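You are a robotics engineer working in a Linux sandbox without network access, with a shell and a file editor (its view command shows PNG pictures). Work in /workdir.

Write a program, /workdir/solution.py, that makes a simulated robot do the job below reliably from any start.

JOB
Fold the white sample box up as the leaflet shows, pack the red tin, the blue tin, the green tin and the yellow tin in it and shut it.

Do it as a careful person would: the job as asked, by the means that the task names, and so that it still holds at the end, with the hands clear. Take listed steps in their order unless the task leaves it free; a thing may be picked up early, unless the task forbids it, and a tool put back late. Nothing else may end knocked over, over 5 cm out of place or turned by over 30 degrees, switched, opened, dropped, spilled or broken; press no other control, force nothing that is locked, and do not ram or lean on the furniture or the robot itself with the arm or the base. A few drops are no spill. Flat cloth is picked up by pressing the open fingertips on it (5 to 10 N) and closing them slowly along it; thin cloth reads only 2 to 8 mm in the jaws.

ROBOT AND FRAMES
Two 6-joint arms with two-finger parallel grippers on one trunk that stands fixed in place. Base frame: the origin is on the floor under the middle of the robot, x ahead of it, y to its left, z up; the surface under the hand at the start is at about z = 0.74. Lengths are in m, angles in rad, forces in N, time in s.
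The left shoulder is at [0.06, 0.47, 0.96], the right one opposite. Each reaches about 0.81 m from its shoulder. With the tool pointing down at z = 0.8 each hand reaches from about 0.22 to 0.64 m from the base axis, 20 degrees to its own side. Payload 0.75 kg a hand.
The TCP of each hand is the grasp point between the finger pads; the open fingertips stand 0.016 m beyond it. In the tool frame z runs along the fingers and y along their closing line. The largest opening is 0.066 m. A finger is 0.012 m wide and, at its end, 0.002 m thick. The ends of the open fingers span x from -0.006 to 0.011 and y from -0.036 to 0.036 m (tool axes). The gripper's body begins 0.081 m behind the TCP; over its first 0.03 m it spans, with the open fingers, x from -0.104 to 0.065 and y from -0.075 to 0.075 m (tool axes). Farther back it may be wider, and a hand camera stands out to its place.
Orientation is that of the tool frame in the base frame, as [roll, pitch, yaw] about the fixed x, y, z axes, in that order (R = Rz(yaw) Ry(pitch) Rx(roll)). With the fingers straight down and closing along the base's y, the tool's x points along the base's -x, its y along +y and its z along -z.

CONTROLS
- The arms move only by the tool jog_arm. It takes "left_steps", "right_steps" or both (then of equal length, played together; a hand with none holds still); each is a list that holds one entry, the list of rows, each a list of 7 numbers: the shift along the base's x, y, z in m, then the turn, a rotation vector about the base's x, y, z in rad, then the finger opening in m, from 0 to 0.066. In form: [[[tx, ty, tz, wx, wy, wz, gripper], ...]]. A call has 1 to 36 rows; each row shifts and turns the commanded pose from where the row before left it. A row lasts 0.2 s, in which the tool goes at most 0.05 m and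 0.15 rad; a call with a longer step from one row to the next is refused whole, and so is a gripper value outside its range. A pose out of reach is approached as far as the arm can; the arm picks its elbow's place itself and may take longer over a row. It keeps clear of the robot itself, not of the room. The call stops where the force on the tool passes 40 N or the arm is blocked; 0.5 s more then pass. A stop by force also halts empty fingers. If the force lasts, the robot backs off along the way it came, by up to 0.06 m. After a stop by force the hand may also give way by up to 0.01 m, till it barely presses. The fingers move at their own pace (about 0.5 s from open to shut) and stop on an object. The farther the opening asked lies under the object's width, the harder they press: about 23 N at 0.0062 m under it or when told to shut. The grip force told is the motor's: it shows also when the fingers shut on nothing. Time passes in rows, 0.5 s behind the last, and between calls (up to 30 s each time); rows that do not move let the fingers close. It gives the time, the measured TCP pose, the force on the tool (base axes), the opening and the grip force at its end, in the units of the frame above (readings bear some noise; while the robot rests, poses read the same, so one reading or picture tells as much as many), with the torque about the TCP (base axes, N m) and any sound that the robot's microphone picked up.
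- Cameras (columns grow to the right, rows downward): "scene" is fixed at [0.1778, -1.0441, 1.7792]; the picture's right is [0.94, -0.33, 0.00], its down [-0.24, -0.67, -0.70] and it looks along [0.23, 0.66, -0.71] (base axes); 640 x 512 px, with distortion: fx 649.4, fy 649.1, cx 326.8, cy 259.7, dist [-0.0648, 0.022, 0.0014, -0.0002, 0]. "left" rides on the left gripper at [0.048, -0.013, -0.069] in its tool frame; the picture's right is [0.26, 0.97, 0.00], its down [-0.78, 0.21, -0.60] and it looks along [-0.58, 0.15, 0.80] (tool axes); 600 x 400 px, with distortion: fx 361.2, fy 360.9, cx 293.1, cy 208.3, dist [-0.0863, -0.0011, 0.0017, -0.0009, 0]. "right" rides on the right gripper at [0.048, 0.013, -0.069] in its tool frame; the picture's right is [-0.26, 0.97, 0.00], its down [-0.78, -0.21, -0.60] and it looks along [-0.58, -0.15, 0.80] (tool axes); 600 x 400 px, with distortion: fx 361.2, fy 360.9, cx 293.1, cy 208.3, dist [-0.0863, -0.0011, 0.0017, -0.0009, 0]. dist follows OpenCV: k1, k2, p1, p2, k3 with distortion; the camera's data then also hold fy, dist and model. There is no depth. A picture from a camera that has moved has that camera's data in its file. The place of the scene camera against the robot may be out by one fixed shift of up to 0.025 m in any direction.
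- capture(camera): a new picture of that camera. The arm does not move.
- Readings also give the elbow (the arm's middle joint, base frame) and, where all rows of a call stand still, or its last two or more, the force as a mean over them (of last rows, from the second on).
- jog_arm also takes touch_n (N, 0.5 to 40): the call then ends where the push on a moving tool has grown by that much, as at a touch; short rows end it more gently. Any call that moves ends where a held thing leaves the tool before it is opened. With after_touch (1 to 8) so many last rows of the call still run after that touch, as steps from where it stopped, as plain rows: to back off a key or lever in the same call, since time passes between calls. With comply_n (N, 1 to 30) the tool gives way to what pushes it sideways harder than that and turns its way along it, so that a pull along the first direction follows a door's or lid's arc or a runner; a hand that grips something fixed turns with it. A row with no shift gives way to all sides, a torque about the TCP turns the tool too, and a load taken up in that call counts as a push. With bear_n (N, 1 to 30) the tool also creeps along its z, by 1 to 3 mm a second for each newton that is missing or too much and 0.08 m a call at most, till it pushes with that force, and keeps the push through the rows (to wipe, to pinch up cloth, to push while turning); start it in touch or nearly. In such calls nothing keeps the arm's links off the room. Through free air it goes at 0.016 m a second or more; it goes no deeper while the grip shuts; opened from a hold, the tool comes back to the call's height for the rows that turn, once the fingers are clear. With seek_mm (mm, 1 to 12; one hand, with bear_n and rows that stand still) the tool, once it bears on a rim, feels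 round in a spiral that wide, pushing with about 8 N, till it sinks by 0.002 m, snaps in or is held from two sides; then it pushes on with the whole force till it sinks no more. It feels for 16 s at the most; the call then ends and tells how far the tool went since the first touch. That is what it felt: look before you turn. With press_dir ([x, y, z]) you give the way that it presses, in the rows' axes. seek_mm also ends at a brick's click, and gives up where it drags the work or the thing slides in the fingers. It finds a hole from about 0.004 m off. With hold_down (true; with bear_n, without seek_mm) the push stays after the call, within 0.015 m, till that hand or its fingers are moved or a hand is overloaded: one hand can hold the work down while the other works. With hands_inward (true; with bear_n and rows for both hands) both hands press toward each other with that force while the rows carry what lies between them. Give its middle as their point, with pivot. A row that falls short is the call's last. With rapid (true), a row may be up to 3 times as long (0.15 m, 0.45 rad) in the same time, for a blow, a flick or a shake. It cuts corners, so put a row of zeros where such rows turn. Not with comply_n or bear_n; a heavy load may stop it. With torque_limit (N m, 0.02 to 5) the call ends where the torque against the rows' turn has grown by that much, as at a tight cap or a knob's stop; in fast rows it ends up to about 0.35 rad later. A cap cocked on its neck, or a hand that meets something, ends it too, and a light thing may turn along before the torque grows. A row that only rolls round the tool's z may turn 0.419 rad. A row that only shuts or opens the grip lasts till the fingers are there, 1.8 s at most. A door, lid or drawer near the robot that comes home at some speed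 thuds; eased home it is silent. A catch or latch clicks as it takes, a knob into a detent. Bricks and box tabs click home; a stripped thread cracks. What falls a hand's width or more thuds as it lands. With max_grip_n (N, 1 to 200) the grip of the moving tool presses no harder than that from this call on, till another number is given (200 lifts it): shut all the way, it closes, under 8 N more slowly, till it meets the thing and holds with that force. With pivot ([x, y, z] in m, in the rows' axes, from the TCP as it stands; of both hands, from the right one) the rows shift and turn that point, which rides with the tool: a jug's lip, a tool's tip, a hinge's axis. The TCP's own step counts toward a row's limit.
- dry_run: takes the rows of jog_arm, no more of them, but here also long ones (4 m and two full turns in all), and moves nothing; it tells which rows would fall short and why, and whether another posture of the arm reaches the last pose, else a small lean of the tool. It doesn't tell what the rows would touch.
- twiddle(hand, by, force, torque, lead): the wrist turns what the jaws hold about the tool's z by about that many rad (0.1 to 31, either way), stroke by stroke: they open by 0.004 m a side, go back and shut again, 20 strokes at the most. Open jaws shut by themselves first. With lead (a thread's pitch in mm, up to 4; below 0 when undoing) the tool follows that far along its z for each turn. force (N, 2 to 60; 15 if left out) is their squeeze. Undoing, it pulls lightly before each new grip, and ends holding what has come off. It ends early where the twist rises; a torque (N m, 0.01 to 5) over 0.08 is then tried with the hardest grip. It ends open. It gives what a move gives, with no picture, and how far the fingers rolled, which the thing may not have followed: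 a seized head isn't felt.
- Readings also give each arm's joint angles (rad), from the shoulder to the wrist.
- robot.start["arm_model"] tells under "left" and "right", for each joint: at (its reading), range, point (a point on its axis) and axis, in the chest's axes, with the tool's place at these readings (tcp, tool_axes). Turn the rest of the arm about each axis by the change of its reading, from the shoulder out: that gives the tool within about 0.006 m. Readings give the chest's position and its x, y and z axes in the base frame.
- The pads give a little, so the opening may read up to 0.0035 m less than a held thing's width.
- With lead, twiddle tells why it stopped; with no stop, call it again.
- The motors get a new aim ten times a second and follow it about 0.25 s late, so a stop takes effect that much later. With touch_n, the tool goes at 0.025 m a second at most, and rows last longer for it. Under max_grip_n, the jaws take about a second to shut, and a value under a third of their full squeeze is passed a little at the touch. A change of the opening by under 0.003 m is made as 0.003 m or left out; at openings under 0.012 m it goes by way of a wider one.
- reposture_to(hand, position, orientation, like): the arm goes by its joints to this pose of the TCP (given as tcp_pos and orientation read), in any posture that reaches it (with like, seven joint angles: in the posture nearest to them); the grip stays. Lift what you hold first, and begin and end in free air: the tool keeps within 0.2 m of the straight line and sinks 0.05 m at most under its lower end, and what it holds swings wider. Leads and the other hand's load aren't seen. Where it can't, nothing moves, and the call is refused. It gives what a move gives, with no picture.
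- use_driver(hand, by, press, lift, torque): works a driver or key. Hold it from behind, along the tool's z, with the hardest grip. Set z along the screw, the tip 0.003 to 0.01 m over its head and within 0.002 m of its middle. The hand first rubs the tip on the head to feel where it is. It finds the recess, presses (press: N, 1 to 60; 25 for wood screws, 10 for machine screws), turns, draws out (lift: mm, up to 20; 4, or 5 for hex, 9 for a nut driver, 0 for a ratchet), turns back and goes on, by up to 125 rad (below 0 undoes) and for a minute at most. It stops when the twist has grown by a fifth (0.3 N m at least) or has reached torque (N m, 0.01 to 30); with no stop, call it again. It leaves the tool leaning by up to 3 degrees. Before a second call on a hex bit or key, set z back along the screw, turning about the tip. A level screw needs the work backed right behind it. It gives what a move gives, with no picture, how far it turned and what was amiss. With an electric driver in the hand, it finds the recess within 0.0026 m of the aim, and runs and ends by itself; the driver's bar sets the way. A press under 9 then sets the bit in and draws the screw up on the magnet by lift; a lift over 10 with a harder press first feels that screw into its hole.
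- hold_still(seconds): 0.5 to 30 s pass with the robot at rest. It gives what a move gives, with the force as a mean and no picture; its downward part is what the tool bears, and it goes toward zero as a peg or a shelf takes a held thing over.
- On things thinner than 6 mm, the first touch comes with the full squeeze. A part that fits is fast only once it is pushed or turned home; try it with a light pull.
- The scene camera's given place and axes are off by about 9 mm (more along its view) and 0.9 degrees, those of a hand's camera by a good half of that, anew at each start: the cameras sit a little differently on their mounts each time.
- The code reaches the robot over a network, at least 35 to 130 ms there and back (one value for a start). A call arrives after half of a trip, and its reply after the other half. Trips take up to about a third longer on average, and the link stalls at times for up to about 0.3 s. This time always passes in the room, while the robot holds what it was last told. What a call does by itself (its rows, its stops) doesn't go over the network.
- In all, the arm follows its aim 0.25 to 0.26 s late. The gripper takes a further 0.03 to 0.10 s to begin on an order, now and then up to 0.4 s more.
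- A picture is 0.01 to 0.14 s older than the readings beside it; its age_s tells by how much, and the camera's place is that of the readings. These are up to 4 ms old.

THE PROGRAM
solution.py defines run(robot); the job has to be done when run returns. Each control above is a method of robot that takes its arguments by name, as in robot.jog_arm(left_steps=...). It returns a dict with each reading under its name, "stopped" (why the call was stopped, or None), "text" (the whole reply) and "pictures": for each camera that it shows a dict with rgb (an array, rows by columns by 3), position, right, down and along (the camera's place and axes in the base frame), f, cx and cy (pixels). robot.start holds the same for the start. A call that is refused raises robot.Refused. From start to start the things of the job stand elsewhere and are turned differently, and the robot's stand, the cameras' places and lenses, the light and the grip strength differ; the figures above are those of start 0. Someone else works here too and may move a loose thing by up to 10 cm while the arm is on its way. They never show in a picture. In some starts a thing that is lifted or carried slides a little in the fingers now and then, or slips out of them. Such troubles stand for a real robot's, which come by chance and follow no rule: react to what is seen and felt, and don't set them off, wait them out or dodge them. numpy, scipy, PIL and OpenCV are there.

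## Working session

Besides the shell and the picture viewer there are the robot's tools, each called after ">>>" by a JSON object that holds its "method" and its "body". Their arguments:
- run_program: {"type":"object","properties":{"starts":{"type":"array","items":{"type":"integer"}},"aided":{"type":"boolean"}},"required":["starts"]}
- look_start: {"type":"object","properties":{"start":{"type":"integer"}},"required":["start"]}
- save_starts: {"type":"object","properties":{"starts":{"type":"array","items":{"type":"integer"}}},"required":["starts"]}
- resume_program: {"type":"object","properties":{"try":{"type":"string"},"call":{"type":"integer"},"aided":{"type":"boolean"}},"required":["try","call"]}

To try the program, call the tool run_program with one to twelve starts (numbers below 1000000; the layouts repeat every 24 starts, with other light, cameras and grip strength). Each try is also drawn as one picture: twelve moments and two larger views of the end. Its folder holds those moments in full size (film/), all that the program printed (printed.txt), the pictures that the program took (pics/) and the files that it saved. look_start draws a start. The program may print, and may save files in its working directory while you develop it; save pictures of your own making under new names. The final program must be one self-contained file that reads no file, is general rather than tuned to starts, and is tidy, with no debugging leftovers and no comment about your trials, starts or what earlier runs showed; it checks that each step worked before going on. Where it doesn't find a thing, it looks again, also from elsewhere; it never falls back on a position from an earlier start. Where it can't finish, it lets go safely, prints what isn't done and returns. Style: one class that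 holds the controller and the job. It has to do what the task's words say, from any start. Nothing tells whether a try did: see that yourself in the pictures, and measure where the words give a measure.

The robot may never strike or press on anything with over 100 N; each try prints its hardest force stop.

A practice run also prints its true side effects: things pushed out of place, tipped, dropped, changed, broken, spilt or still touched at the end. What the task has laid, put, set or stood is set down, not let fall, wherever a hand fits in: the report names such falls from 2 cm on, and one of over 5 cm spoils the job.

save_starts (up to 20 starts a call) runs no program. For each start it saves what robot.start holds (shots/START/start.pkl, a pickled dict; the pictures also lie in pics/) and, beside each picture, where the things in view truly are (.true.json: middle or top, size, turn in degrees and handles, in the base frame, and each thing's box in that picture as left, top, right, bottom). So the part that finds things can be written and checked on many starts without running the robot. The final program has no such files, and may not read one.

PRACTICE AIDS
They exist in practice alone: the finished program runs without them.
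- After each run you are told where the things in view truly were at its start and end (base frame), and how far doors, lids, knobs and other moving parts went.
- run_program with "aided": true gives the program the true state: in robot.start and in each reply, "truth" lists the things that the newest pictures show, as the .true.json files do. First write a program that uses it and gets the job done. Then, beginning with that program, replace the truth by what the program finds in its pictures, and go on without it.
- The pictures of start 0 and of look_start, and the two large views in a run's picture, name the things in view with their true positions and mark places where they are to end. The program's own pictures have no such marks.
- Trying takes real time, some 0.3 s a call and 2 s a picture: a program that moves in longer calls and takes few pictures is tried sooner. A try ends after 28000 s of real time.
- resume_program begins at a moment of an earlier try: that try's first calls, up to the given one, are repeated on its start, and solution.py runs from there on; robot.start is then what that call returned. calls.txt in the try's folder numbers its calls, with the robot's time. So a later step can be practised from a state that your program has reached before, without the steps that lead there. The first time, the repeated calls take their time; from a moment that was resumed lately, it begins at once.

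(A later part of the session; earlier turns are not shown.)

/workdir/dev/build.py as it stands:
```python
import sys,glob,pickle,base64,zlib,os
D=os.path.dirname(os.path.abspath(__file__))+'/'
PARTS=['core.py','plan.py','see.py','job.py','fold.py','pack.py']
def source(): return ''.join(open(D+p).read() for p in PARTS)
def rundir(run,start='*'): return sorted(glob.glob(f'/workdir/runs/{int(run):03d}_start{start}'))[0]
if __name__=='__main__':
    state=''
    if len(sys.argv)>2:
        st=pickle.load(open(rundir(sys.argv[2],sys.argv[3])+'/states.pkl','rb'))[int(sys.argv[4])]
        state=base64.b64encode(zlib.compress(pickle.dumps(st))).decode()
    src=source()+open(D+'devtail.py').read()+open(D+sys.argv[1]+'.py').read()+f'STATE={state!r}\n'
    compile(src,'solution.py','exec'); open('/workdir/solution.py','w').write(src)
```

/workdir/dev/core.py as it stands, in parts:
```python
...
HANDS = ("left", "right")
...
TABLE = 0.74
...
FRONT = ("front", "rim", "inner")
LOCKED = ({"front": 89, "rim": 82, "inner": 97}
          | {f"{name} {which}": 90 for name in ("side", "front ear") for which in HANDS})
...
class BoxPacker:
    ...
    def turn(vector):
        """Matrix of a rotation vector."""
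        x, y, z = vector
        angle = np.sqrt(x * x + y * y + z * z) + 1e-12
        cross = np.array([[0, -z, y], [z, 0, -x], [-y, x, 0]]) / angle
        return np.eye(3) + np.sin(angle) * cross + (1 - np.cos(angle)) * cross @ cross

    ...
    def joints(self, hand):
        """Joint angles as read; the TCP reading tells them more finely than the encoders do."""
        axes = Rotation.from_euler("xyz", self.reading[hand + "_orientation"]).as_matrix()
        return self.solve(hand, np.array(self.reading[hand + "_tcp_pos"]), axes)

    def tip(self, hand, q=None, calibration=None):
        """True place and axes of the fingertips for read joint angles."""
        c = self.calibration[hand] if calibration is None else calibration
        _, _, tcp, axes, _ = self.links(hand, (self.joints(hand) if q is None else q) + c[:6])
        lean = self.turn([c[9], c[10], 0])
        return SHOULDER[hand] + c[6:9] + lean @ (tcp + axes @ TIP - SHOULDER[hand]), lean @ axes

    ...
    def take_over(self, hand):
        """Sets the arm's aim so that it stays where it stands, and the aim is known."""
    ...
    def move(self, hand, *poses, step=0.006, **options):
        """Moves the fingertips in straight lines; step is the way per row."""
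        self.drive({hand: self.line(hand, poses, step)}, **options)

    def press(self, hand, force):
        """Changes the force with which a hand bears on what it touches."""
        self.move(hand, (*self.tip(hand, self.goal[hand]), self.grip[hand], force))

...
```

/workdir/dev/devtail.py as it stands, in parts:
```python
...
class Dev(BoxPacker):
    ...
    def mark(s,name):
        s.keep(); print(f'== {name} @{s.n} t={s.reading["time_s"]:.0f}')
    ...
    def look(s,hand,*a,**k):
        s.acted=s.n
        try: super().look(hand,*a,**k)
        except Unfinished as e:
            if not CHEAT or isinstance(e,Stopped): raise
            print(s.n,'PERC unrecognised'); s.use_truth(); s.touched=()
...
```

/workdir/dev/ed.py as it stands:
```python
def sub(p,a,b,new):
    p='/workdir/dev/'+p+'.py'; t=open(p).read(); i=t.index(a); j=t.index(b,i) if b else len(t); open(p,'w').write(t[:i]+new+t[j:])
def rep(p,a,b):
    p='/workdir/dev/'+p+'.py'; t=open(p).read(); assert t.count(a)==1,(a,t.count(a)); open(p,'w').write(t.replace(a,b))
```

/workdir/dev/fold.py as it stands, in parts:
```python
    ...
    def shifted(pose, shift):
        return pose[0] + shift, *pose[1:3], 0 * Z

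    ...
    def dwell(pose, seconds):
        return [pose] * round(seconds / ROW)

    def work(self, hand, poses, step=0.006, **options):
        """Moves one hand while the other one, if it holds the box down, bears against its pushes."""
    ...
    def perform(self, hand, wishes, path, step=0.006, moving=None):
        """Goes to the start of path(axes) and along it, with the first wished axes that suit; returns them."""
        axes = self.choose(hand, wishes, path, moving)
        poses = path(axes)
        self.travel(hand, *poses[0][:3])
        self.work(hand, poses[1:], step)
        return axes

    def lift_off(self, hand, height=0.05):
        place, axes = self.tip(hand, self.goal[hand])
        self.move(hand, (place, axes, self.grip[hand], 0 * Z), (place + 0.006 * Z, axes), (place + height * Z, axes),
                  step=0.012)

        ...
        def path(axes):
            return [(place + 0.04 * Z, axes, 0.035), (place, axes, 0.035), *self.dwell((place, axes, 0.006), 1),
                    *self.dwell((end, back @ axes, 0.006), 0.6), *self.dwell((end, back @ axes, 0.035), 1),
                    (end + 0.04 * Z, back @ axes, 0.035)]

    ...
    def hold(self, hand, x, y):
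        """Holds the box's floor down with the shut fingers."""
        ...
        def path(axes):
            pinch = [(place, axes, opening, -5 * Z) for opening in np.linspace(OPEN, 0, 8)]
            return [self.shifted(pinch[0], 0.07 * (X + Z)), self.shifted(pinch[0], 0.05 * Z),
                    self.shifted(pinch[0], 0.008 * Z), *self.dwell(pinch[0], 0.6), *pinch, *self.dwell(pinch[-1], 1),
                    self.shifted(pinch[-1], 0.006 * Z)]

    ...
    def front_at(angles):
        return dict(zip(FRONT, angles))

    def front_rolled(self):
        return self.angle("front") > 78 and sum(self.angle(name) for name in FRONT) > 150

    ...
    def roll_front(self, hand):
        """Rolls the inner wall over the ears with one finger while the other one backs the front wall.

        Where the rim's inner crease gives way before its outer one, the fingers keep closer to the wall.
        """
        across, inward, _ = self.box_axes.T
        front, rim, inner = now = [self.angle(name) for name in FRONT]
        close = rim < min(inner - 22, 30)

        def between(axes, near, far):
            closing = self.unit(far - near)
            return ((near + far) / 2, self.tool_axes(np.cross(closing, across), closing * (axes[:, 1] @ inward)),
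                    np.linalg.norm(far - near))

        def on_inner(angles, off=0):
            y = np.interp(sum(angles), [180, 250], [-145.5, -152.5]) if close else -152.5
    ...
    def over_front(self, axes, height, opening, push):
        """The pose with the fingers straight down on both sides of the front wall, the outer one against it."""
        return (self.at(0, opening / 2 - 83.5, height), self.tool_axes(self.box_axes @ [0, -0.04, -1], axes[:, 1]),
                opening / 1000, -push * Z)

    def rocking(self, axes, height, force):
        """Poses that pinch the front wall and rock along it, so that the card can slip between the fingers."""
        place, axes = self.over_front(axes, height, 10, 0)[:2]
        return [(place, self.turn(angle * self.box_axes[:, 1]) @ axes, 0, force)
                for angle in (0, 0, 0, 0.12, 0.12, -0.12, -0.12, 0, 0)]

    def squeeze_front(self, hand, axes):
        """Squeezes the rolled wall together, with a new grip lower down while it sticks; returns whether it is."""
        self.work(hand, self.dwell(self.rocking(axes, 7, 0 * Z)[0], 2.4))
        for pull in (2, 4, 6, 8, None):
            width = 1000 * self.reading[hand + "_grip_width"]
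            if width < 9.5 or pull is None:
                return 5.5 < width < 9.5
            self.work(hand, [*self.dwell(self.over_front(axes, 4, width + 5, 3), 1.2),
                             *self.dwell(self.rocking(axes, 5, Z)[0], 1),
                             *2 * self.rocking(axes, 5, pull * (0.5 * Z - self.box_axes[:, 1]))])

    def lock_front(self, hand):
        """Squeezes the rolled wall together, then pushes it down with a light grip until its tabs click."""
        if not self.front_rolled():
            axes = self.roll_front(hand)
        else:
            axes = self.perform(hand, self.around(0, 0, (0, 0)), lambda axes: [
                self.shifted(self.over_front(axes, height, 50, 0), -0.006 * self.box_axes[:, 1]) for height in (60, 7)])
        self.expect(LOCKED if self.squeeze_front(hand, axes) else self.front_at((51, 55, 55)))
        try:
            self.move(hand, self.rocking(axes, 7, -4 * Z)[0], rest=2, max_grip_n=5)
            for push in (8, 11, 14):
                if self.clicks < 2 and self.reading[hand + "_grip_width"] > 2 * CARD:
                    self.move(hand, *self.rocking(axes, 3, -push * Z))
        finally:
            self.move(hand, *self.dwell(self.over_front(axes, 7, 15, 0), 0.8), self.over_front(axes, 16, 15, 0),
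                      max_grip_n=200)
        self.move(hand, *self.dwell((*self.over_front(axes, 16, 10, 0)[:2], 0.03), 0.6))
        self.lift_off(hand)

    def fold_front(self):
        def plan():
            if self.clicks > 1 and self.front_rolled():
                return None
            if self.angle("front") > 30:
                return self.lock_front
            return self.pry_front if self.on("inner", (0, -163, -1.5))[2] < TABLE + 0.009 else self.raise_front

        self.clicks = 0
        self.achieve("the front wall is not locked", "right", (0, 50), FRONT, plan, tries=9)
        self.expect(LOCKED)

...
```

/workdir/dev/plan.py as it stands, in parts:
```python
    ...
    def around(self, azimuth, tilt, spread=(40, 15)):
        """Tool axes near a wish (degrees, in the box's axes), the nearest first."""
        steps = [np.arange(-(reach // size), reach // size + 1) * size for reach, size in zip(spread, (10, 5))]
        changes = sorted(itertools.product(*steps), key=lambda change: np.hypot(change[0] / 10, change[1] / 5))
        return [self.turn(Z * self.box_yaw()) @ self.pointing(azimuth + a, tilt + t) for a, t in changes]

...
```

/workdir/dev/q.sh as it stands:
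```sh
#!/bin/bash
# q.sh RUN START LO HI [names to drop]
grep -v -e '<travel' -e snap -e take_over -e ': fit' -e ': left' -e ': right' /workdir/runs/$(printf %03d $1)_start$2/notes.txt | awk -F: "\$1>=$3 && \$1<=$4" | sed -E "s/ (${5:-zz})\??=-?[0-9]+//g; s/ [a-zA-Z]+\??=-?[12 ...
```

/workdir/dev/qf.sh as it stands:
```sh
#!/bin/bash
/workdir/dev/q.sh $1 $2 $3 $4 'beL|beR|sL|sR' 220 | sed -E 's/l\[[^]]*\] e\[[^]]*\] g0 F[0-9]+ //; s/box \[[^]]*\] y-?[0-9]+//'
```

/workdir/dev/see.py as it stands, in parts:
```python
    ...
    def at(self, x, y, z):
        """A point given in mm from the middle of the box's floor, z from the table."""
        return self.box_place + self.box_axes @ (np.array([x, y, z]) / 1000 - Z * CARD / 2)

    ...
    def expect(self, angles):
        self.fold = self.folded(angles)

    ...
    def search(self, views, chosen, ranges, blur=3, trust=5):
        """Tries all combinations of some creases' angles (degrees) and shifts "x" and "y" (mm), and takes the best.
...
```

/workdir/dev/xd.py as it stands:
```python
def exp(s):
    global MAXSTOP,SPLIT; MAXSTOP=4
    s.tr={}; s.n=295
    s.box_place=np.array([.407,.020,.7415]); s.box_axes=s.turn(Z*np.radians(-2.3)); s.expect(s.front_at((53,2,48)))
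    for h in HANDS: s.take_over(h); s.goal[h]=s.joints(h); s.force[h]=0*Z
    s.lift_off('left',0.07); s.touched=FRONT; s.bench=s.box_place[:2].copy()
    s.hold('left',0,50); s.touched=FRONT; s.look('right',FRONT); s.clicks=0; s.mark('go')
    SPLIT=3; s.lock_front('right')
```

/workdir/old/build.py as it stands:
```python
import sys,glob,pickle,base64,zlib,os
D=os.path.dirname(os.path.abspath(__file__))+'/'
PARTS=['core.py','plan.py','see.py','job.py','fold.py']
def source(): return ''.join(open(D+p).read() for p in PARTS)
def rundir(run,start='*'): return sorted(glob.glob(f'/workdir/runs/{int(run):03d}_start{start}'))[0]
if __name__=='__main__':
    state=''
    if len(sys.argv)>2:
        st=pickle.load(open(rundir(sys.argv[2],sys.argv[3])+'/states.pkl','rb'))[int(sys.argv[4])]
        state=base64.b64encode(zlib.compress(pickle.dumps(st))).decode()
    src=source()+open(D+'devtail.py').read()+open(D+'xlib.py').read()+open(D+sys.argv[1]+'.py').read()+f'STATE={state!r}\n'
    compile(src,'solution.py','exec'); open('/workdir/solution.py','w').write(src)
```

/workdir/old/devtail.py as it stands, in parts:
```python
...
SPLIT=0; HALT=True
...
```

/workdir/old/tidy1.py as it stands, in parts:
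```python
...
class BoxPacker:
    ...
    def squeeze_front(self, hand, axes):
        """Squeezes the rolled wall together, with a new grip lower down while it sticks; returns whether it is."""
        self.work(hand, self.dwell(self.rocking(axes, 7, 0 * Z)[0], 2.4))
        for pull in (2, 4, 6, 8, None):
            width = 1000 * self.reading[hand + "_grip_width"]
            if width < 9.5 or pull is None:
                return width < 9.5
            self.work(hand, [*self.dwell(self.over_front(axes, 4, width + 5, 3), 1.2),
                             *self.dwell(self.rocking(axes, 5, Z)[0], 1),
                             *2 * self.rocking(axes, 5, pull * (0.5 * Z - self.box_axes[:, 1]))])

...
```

```bash
cd /workdir; dev/qf.sh 74 91 296 366 | grep -v refit
```

```text
298:  inner=43 front=52 feL=87 feR?=87 rim=8 <lift_off
305:  inner?=43 front=51 feL=87 feR=87 rim=8 <hold
306:  inner?=43 front=51 feL=87 feR=87 rim=8 <hold
312: r[-1, -80, 38] e[-1, -2, -3] g33 F17  inner=68 front=86 feL=89 feR=89 rim=13 <roll_front
313: r[0, -72, 32] e[0, 0, 0] g25 F17  inner=102 front=91 feL=90 feR=90 rim=19 <roll_front
314: r[0, -73, 30] e[0, 0, 2] g19 F20  inner=116 front=91 feL=90 feR=90 rim=20 <roll_front
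315: r[0, -73, 28] e[0, 1, 5] g17 F7  inner=124 front=91 feL=90 feR=90 rim=20 <roll_front
315: 315 STOP row 4 (right hand): the held thing left the tool;
318: r[0, -74, 28] e[0, 0, 5] g17 F22  inner=125 front=90 feL=90 feR=90 rim=20 <roll_front
319: r[0, -73, 28] e[0, 1, 5] g17 F20  inner=125 front=90 feL=90 feR=90 rim=20 <roll_front
320: r[1, -76, 27] e[1, 1, 7] g11 F13  inner=131 front=91 feL=90 feR=90 rim=33 <roll_front
320: 320 STOP row 3 (right hand): the held thing left the tool;
323: r[1, -76, 27] e[1, 1, 7] g11 F26  inner=130 front=91 feL=90 feR=90 rim=35 <roll_front
324: r[1, -76, 27] e[1, 1, 7] g11 F25  inner=130 front=91 feL=90 feR=90 rim=36 <roll_front
325: r[1, -76, 26] e[1, 1, 7] g11 F24  inner=130 front=91 feL=90 feR=90 rim=37 <roll_front
326: r[-2, -73, 5] e[-2, 1, 0] g19 F6  inner=132 front=90 feL=90 feR=90 rim=28 <roll_front
327: r[-3, -73, 3] e[-3, 1, -3] g19 F8  inner=131 front=90 feL=90 feR=90 rim=28 <roll_front
328: r[-3, -73, 3] e[-3, 2, -4] g18 F24  inner=132 front=91 feL=90 feR=90 rim=28 <roll_front
329: r[-3, -75, 2] e[-3, 4, -5] g14 F25  inner=130 front=91 feL=90 feR=90 rim=38 <roll_front
330: r[-3, -77, 2] e[-3, 2, -5] g10 F22  inner=126 front=91 feL=90 feR=90 rim=49 <squeeze_front
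331: r[-3, -78, 2] e[-3, 1, -5] g8 F22  inner=123 front=91 feL=90 feR=90 rim=56 <squeeze_front
332: r[-3, -78, 3] e[-3, 1, -4] g8 F21  inner=122 front=91 feL=90 feR=90 rim=57 <squeeze_front
333: r[-3, -78, 3] e[-3, 1, -4] g8 F20  inner=122 front=91 feL=90 feR=90 rim=57 <squeeze_front
334: r[-3, -78, 2] e[-3, 1, -5] g9 F26  inner=121 front=91 feL=90 feR=90 rim=58 <lock_front
335: r[-3, -78, 3] e[-3, 1, 0] g9 F25  inner=120 front=91 feL=90 feR=90 rim=59 <lock_front
336: r[-2, -78, 3] e[-2, 1, 0] g9 F24  inner=120 front=91 feL=90 feR=90 rim=60 <lock_front
337: r[-2, -78, 3] e[-2, 1, 0] g9 F30  inner=120 front=91 feL=90 feR=90 rim=60 <lock_front
338: r[-4, -76, 11] e[-4, 0, -5] g14 F12  inner=123 front=90 feL=90 feR=90 rim=47 <lock_front
339: r[-3, -74, 18] e[-3, 4, 2] g30 F28  inner=107 front=86 feL=89 feR=89 rim=43 <lock_front
340: r[0, -79, 65] e[0, -1, -1] g30 F9  inner=77 front=53 feL=88 feR=88 rim=33 <lift_off
```

```bash
cd /workdir; for r in runs/072_* runs/058_start{49,51,52,53}; do n=$(grep -h heard $r/printed.txt | head -1 | cut -d' ' -f1); echo -n "${r#runs/} click@$n "; grep -e '<squeeze_front' -e '<lock_front' $r/notes.txt | sed -E 's/l\[[^]]*\] e\[[^]]*\] g0 F[0-9]+ //' | python3 -c "
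import sys,re
for l in sys.stdin:
    m=re.match(r'(\d+): r\[-?\d+, -?\d+, (-?\d+)\].*? g(\d+) F(\d+)',l); rim=re.search(r'rim\??=(\d+)',l)
    if int(m[3])<15: print(f'{m[1]}{l.split(chr(60))[1][0]}:z{m[2]}g{m[3]}F{m[4]}r{rim[1]}',end=' ')
print()"; done
```

```text
072_start73 click@256 254s:z12g8F18r71 255l:z11g9F14r71 256l:z2g9F17r81 
072_start75 click@263 259s:z12g8F10r70 260l:z12g8F19r70 261l:z9g8F23r76 262l:z7g8F22r79 263l:z4g8F21r80 264l:z2g14F16r79 
072_start76 click@257 255s:z10g8F11r71 256l:z10g9F15r72 257l:z2g10F19r81 
072_start78 click@305 303s:z12g8F4r76 304l:z12g9F1r76 305l:z3g10F22r82 
072_start79 click@282 280s:z9g8F12r71 281l:z9g9F10r74 282l:z2g10F23r81 
072_start80 click@266 267s:z7g8F14r81 268l:z7g9F20r81 
072_start81 click@267 265s:z12g8F10r70 266l:z12g9F20r71 267l:z2g9F16r82 
072_start91 click@272 273s:z11g8F9r80 274l:z11g9F19r80 
072_start93 click@269 267s:z10g8F8r70 268l:z10g9F6r71 269l:z2g9F18r81 
072_start94 click@289 287s:z6g9F15r74 288l:z7g9F6r74 289l:z3g9F19r80 
058_start49 click@274 259s:z10g14F16r73 260s:z6g8F16r73 261l:z7g9F8r73 262l:z2g10F18r79 263l:z2g9F22r80 264l:z2g9F23r80 274s:z5g8F22r81 275l:z5g9F16r81 
058_start51 click@265 263s:z10g8F17r70 264l:z10g9F12r71 265l:z2g9F20r80 
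058_start52 click@317 315s:z10g8F8r70 316l:z10g9F10r71 317l:z2g9F18r80 
058_start53 click@301 299s:z10g9F13r71 300l:z10g9F7r71 301l:z5g9F17r80 
```

```bash
cd /workdir; cat > /tmp/e.py <<'E'
import sys; sys.path.insert(0,'/workdir/dev')
from ed import *
sub('fold','    def lock_front(self, hand):','    def fold_front(','''    def seat_front(self, hand, axes):
        """Pushes the squeezed wall down with a light grip until its tabs click, then slides the fingers up again."""
        try:
            self.move(hand, self.rocking(axes, 7, -4 * Z)[0], rest=2, max_grip_n=5)
            for push in (8, 11, 14):
                if self.clicks < 2 and self.tip(hand)[0][2] > TABLE + 0.0035:
                    self.move(hand, *self.rocking(axes, 3, -push * Z))
            self.press(hand, 0 * Z)
        finally:
            self.move(hand, *self.dwell(self.over_front(axes, 7, 15, 0), 0.8), self.over_front(axes, 17, 15, 0),
                      max_grip_n=200)

    def lock_front(self, hand):
        """Rolls the wall, squeezes it together and seats its tabs in the floor."""
        if not self.front_rolled():
            axes = self.roll_front(hand)
        else:
            axes = self.perform(hand, self.around(0, 0, (0, 0)), lambda axes: [
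                self.shifted(self.over_front(axes, height, 50, 0), -0.006 * self.box_axes[:, 1]) for height in (60, 7)])
        for height in (7, 15, 15, 15, 15):
            width = self.squeeze_front(hand, axes, height)
            self.expect(LOCKED if 5.5 < width < 9.5 else self.front_at((51, 55, 55)))
            if width > 5.5:
                self.seat_front(hand, axes)
            if self.clicks > 1 or not self.front_rolled():
                break
        self.move(hand, *self.dwell((*self.tip(hand, self.goal[hand]), 0.03), 0.8))
        self.lift_off(hand, 0.06)

''')
sub('fold','    def squeeze_front(','        for pull in (2, 4','''    def squeeze_front(self, hand, axes, height):
        """Squeezes the rolled wall together, with a new grip lower down while it sticks; returns its width in mm."""
        self.work(hand, self.dwell(self.rocking(axes, height, 0 * Z)[0], 2.4))
''')
rep('fold','return 5.5 < width < 9.5','return width')
rep('fold','close = rim < min(inner - 22, 30)','close = inner > rim + 22')
rep('fold','''        self.move(hand, *self.dwell((*self.tip(hand, self.goal[hand]), 0.03), 0.8))
        self.lift_off(hand, 0.06)
''','''        self.move(hand, *self.dwell(self.over_front(axes, 10, 15, 0), 0.6 * (width <= 5.5)),
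                  *self.dwell((*self.over_front(axes, 16, 10, 0)[:2], 0.03), 0.6))
        self.lift_off(hand)
''')
E
python3 /tmp/e.py; sed -i 's/SPLIT=3; s.lock_front/s.lock_front/' dev/xd.py; python3 dev/build.py xd 72 91 263
```

```text
(no output)
```

>>> {"method": "resume_program", "body": {"try": "071_start91", "call": 295, "aided": true}}

```text
start 91: the program ran to its end; ended at 1115 s after 51 calls; force stops 0; side effects: sample box is still touched; picture: runs/075_start91/film.png
truly, at the start (base frame, m): white sample box middle [0.467, 0.016, 0.741], turned -5.0 degrees; red tin middle [0.403, -0.217, 0.754], turned -105.0 degrees; white sample box inside top [0.467, 0.017, 0.743], turned -5.0 degrees; blue tin middle [0.481, -0.221, 0.754], turned -96.0 degrees; green tin middle [0.558, -0.225, 0.754], turned -87.0 degrees; yellow tin middle [0.636, -0.229, 0.754], turned -78.0 degrees; green cloth middle [0.51, -0.414, 0.758], its own corners [[0.488, -0.306, 0.741], [0.493, -0.423, 0.745], [0.501, -0.579, 0.741], [0.6, -0.346, 0.741]], 38% lying open; tin carrier middle [0.52, -0.223, 0.743], turned -93.0 degrees; white sample box inner wall middle [0.455, -0.13, 0.741], turned to 0.0 degrees (shut 90.0, open 0.0); white sample box left side middle [0.357, 0.025, 0.741], turned to 0.0 degrees (shut 90.0, open 0.0); white sample box wall top middle [0.457, -0.108, 0.741], turned to -0.0 degrees (shut 90.0, open 0.0); white sample box left back ear middle [0.365, 0.125, 0.741], turned to 0.0 degrees (shut 90.0, open 0.0); white sample box left front ear middle [0.348, -0.077, 0.741], turned to 0.0 degrees (shut 90.0, open 0.0); white sample box front wall middle [0.459, -0.085, 0.741], turned to -0.0 degrees (shut 90.0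, open 0.0); white sample box right front ear middle [0.569, -0.096, 0.741], turned to 0.0 degrees (shut 90.0, open 0.0); white sample box back wall middle [0.476, 0.117, 0.741], turned to -0.0 degrees (shut 90.0, open 0.0)
truly, at the end (base frame, m): white sample box middle [0.409, 0.014, 0.741], turned -3.0 degrees; red tin middle [0.403, -0.217, 0.754], turned -105.0 degrees; white sample box inside top [0.409, 0.015, 0.743], turned -3.0 degrees; blue tin middle [0.481, -0.221, 0.754], turned -96.0 degrees; green tin middle [0.558, -0.225, 0.754], turned -87.0 degrees; yellow tin middle [0.636, -0.229, 0.754], turned -78.0 degrees; white sample box inner wall middle [0.404, -0.074, 0.785], turned to 76.4 degrees (shut 90.0, open 0.0); white sample box back wall middle [0.413, 0.115, 0.742], turned to 0.0 degrees (shut 90.0, open 0.0); white sample box wall top middle [0.404, -0.092, 0.776], turned to 33.5 degrees (shut 90.0, open 0.0); white sample box front wall middle [0.404, -0.08, 0.757], turned to 52.6 degrees (shut 90.0, open 0.0); white sample box left back ear middle [0.344, 0.097, 0.76], turned to 84.8 degrees (shut 90.0, open 0.0); white sample box right back ear middle [0.481, 0.091, 0.76], turned to 84.3 degrees (shut 90.0, open 0.0); white sample box right front ear middle [0.471, -0.068, 0.76], turned to 88.2 degrees (shut 90.0, open 0.0); white sample box left front ear middle [0.338, -0.062, 0.76], turned to 88.3 degrees (shut 90.0, open 0.0); white sample box left side middle [0.318, 0.018, 0.761], turned to 92.0 degrees (shut 90.0, open 0.0); white sample box right side middle [0.499, 0.009, 0.761], turned to 91.7 degrees (shut 90.0, open 0.0)
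truly, parts that move: white sample box inner wall turns from 90 (shut) to 0 (open) degrees: 0 at the start, 0 to 131.7 on the way, 76.4 at the end; white sample box left side turns from 90 (shut) to 0 (open) degrees: 0 at the start, 0 to 92 on the way, 92 at the end; white sample box wall top turns from 90 (shut) to 0 (open) degrees: -0 at the start, -0 to 59.5 on the way, 33.5 at the end; white sample box left back ear turns from 90 (shut) to 0 (open) degrees: 0 at the start, 0 to 84.9 on the way, 84.8 at the end; white sample box left front ear turns from 90 (shut) to 0 (open) degrees: 0 at the start, 0 to 90.1 on the way, 88.3 at the end; white sample box front wall turns from 90 (shut) to 0 (open) degrees: -0 at the start, -0 to 90.8 on the way, 52.6 at the end; white sample box right front ear turns from 90 (shut) to 0 (open) degrees: 0 at the start, 0 to 90.1 on the way, 88.2 at the end; white sample box back wall turns from 90 (shut) to 0 (open) degrees: -0 at the start, -0 to 0.2 on the way, 0 at the end
resume differs 0.012900000000000023
== go @310 t=1030
 0@0 1@32 2@38 3@99 4@118 5@129 6@154 7@173 8@192 9@202 10@221 11@231
346  box [409, 14, 741] y-3 t0 beL=85 beR=84 sL=92 sR=92 inner=76 front=53 feL=88 feR=88 rim=34
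== end @346 t=1115
```

```bash
cd /workdir; dev/qf.sh 75 91 310 386 | grep -v refit | sed -E 's/ fe[LR]\??=[0-9]+//g'
```

```text
312: r[0, -72, 30] e[0, 6, 23] g19 F21  inner=116 front=91 rim=20 <roll_front
313: r[0, -73, 28] e[0, 6, 21] g17 F7  inner=124 front=91 rim=20 <roll_front
313: 313 STOP row 6 (right hand): the held thing left the tool;
316: r[0, -75, 26] e[0, 3, 19] g11 F18  inner=132 front=91 rim=32 <roll_front
316: 316 STOP row 5 (right hand): the held thing left the tool;
319: r[-4, -75, 4] e[-4, 3, -3] g13 F33  inner=129 front=91 rim=40 <roll_front
320: r[-4, -77, 4] e[-4, 1, -3] g8 F21  inner=122 front=91 rim=57 <squeeze_front
321: r[-3, -77, 4] e[-3, 1, -3] g9 F9  inner=121 front=91 rim=58 <seat_front
322: r[-3, -78, 3] e[-3, 1, 0] g9 F23  inner=120 front=91 rim=59 <seat_front
323: r[-3, -77, 3] e[-3, 1, 0] g9 F15  inner=120 front=91 rim=59 <seat_front
324: r[-4, -75, 13] e[-4, 1, -4] g15 F4  inner=122 front=90 rim=46 <seat_front
325: r[-3, -77, 13] e[-3, 1, -2] g8 F22  inner=122 front=91 rim=57 <squeeze_front
326: r[-2, -77, 10] e[-2, 1, 3] g9 F18  inner=120 front=91 rim=59 <seat_front
327: r[-2, -77, 3] e[-2, 1, 0] g9 F23  inner=120 front=91 rim=59 <seat_front
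328: r[-2, -77, 3] e[-2, 1, 0] g9 F12  inner=120 front=91 rim=59 <seat_front
329: r[-4, -75, 12] e[-4, 1, -5] g13 F11  inner=124 front=91 rim=47 <seat_front
330: r[-3, -77, 13] e[-3, 2, -2] g8 F15  inner=122 front=91 rim=57 <squeeze_front
331: r[-2, -77, 9] e[-2, 1, 2] g10 F12  inner=120 front=91 rim=58 <seat_front
332: r[-2, -77, 3] e[-2, 1, 0] g9 F23  inner=120 front=91 rim=59 <seat_front
333: r[-2, -77, 2] e[-2, 2, -1] g9 F12  inner=120 front=91 rim=59 <seat_front
334: r[-3, -74, 13] e[-3, 2, -4] g15 F4  inner=121 front=90 rim=46 <seat_front
335: r[-2, -76, 14] e[-2, 2, -1] g8 F18  inner=122 front=91 rim=57 <squeeze_front
336: r[-1, -77, 10] e[-1, 2, 3] g9 F11  inner=120 front=91 rim=58 <seat_front
337: r[-2, -77, 3] e[-2, 2, 0] g9 F21  inner=120 front=91 rim=59 <seat_front
338: r[-2, -77, 2] e[-2, 2, -1] g9 F5  inner=120 front=91 rim=59 <seat_front
339: r[-4, -74, 14] e[-4, 2, -3] g16 F4  inner=120 front=90 rim=47 <seat_front
340: r[-3, -76, 15] e[-3, 2, 0] g8 F17  inner=122 front=91 rim=57 <squeeze_front
341: r[-2, -76, 10] e[-2, 2, 3] g9 F13  inner=120 front=91 rim=59 <seat_front
342: r[-2, -77, 3] e[-2, 2, 0] g9 F22  inner=120 front=91 rim=60 <seat_front
343: r[-3, -76, 2] e[-3, 2, -1] g9 F8  inner=120 front=91 rim=60 <seat_front
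344: r[-3, -74, 16] e[-3, 2, -1] g15 F4  inner=120 front=90 rim=46 <seat_front
345: r[-3, -74, 20] e[-3, 5, 4] g31 F24  inner=106 front=86 rim=42 <lock_front
346: r[0, -79, 65] e[0, -1, -1] g30 F9  inner=76 front=53 rim=34 <lift_off
```

```bash
cd /workdir; cat > dev/xd.py <<'E'
def exp(s):
    global MAXSTOP,SPLIT; MAXSTOP=4
    s.tr={}; s.n=295
    s.box_place=np.array([.407,.020,.7415]); s.box_axes=s.turn(Z*np.radians(-2.3)); s.expect(s.front_at((53,2,48)))
    for h in HANDS: s.take_over(h); s.goal[h]=s.joints(h); s.force[h]=0*Z
    s.lift_off('left',0.07); s.touched=FRONT; s.bench=s.box_place[:2].copy()
    s.hold('left',0,50); s.touched=FRONT; s.look('right',FRONT); s.clicks=0; s.mark('go')
    h='right'; axes=s.roll_front(h); s.squeeze_front(h,axes,7); s.seat_front(h,axes)
    try:
        s.squeeze_front(h,axes,15)
        s.move(h,s.rocking(axes,12,-4*Z)[0],rest=2,max_grip_n=12)
        for push in (11,15): s.move(h,*s.rocking(axes,7,-push*Z))
        s.press(h,0*Z)
    except Stopped: pass
    s.move(h,*s.dwell(s.over_front(axes,7,15,0),0.8),*s.dwell(s.over_front(axes,30,14,0),0.6),max_grip_n=200)
    s.move(h,*s.dwell(s.over_front(axes,38,12,0),0.8))
    for z,o,p in ((42,9,0),(44,5,0),(43,5,8),(43,5,13),(43,5,17),(43,5,20)):
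        s.move(h,*s.dwell((s.at(0,-77,z),*s.over_front(axes,z,o,p)[1:]),1.6))
E
python3 dev/build.py xd 72 91 263
```

```text
(no output)
```

>>> {"method": "resume_program", "body": {"try": "071_start91", "call": 295, "aided": true}}

```text
start 91: the program ran to its end; ended at 1103 s after 45 calls; force stops 0; side effects: sample box is still touched; sample box front is still touched; sample box inner is still touched; picture: runs/076_start91/film.png
truly, at the start (base frame, m): white sample box middle [0.467, 0.016, 0.741], turned -5.0 degrees; red tin middle [0.403, -0.217, 0.754], turned -105.0 degrees; white sample box inside top [0.467, 0.017, 0.743], turned -5.0 degrees; blue tin middle [0.481, -0.221, 0.754], turned -96.0 degrees; green tin middle [0.558, -0.225, 0.754], turned -87.0 degrees; yellow tin middle [0.636, -0.229, 0.754], turned -78.0 degrees; green cloth middle [0.51, -0.414, 0.758], its own corners [[0.488, -0.306, 0.741], [0.493, -0.423, 0.745], [0.501, -0.579, 0.741], [0.6, -0.346, 0.741]], 38% lying open; tin carrier middle [0.52, -0.223, 0.743], turned -93.0 degrees; white sample box inner wall middle [0.455, -0.13, 0.741], turned to 0.0 degrees (shut 90.0, open 0.0); white sample box left side middle [0.357, 0.025, 0.741], turned to 0.0 degrees (shut 90.0, open 0.0); white sample box wall top middle [0.457, -0.108, 0.741], turned to -0.0 degrees (shut 90.0, open 0.0); white sample box left back ear middle [0.365, 0.125, 0.741], turned to 0.0 degrees (shut 90.0, open 0.0); white sample box left front ear middle [0.348, -0.077, 0.741], turned to 0.0 degrees (shut 90.0, open 0.0); white sample box front wall middle [0.459, -0.085, 0.741], turned to -0.0 degrees (shut 90.0, open 0.0); white sample box right front ear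 middle [0.569, -0.096, 0.741], turned to 0.0 degrees (shut 90.0, open 0.0); white sample box back wall middle [0.476, 0.117, 0.741], turned to -0.0 degrees (shut 90.0, open 0.0)
truly, at the end (base frame, m): white sample box middle [0.407, 0.013, 0.741], turned -3.0 degrees; red tin middle [0.403, -0.217, 0.754], turned -105.0 degrees; white sample box inside top [0.407, 0.014, 0.743], turned -3.0 degrees; blue tin middle [0.481, -0.221, 0.754], turned -96.0 degrees; green tin middle [0.558, -0.225, 0.754], turned -87.0 degrees; yellow tin middle [0.636, -0.229, 0.754], turned -78.0 degrees; white sample box wall top middle [0.403, -0.065, 0.783], turned to 53.7 degrees (shut 90.0, open 0.0); white sample box inner wall middle [0.403, -0.062, 0.765], turned to 122.5 degrees (shut 90.0, open 0.0); white sample box front wall middle [0.402, -0.069, 0.761], turned to 90.7 degrees (shut 90.0, open 0.0); white sample box back wall middle [0.413, 0.114, 0.742], turned to 0.0 degrees (shut 90.0, open 0.0); white sample box left front ear middle [0.336, -0.062, 0.76], turned to 90.0 degrees (shut 90.0, open 0.0); white sample box left back ear middle [0.343, 0.097, 0.76], turned to 84.9 degrees (shut 90.0, open 0.0); white sample box right front ear middle [0.469, -0.069, 0.76], turned to 90.0 degrees (shut 90.0, open 0.0); white sample box right back ear middle [0.48, 0.089, 0.76], turned to 84.3 degrees (shut 90.0, open 0.0); white sample box left side middle [0.316, 0.018, 0.761], turned to 91.4 degrees (shut 90.0, open 0.0); white sample box right side middle [0.498, 0.008, 0.761], turned to 91.4 degrees (shut 90.0, open 0.0)
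truly, parts that move: white sample box inner wall turns from 90 (shut) to 0 (open) degrees: 0 at the start, 0 to 131.7 on the way, 122.5 at the end; white sample box left side turns from 90 (shut) to 0 (open) degrees: 0 at the start, 0 to 91.4 on the way, 91.4 at the end; white sample box wall top turns from 90 (shut) to 0 (open) degrees: -0 at the start, -0 to 59.8 on the way, 53.7 at the end; white sample box left back ear turns from 90 (shut) to 0 (open) degrees: 0 at the start, 0 to 84.9 on the way, 84.9 at the end; white sample box left front ear turns from 90 (shut) to 0 (open) degrees: 0 at the start, 0 to 90.1 on the way, 90 at the end; white sample box front wall turns from 90 (shut) to 0 (open) degrees: -0 at the start, -0 to 90.8 on the way, 90.7 at the end; white sample box right front ear turns from 90 (shut) to 0 (open) degrees: 0 at the start, 0 to 90.1 on the way, 90 at the end; white sample box back wall turns from 90 (shut) to 0 (open) degrees: -0 at the start, -0 to 2 on the way, 0 at the end
resume differs 0.012900000000000023
== go @310 t=1030
 0@0 1@32 2@38 3@99 4@118 5@129 6@154 7@173 8@192 9@202 10@221 11@231
340  box [407, 13, 741] y-3 t0 beL=85 beR=84 sL=91 sR=91 inner=122 front=91 feL=90 feR=90 rim=54
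== end @340 t=1103
```

```bash
cd /workdir; dev/qf.sh 76 91 319 386 | grep -v refit | sed -E 's/ fe[LR]\??=[0-9]+//g'
```

```text
319: r[-3, -75, 3] e[-3, 3, -4] g14 F28  inner=130 front=91 rim=39 <roll_front
320: r[-3, -78, 3] e[-3, 1, -4] g8 F22  inner=122 front=91 rim=57 <squeeze_front
321: r[-3, -78, 4] e[-3, 1, -3] g9 F7  inner=121 front=91 rim=57 <seat_front
322: r[-2, -78, 2] e[-2, 0, -1] g9 F27  inner=120 front=91 rim=59 <seat_front
323: r[-2, -78, 2] e[-2, 0, -1] g9 F24  inner=120 front=91 rim=59 <seat_front
324: r[-4, -76, 12] e[-4, 0, -5] g13 F10  inner=124 front=91 rim=47 <seat_front
325: r[-3, -78, 12] e[-3, 1, -3] g8 F23  inner=122 front=91 rim=57 <squeeze_front
326: r[-3, -78, 12] e[-3, 1, 0] g8 F11  inner=121 front=91 rim=58 <exp
327: r[-2, -78, 5] e[-2, 1, -2] g9 F24  inner=120 front=91 rim=60 <exp
328: r[-2, -78, 3] e[-2, 1, -4] g9 F26  inner=120 front=91 rim=60 <exp
329: r[-2, -78, 3] e[-2, 1, -4] g9 F19  inner=120 front=91 rim=60 <exp
330: r[-4, -76, 23] e[-4, 1, -7] g13 F11  inner=121 front=90 rim=46 <exp
331: r[-5, -77, 30] e[-5, 1, -8] g12 F6  inner=122 front=90 rim=44 <exp
331: 331 STOP row 3 (right hand): the held thing left the tool;
334: r[-4, -77, 31] e[-4, 1, -7] g12 F26  t1 inner=121 front=90 rim=44 <exp
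335: r[-4, -76, 34] e[-4, 1, -8] g10 F14  t2 inner=126 front=91 rim=43 <exp
336: r[-4, -76, 35] e[-4, 1, -9] g9 F21  t2 inner=127 front=91 rim=43 <exp
337: r[-4, -77, 30] e[-4, 0, -13] g9 F9  inner=126 front=91 rim=46 <exp
338: r[-4, -77, 30] e[-4, 0, -13] g9 F12  inner=126 front=91 rim=46 <exp
339: r[-4, -77, 30] e[-4, 0, -13] g9 F18  inner=124 front=91 rim=50 <exp
340: r[-4, -77, 29] e[-4, 0, -14] g9 F19  inner=122 front=91 rim=54 <exp
```

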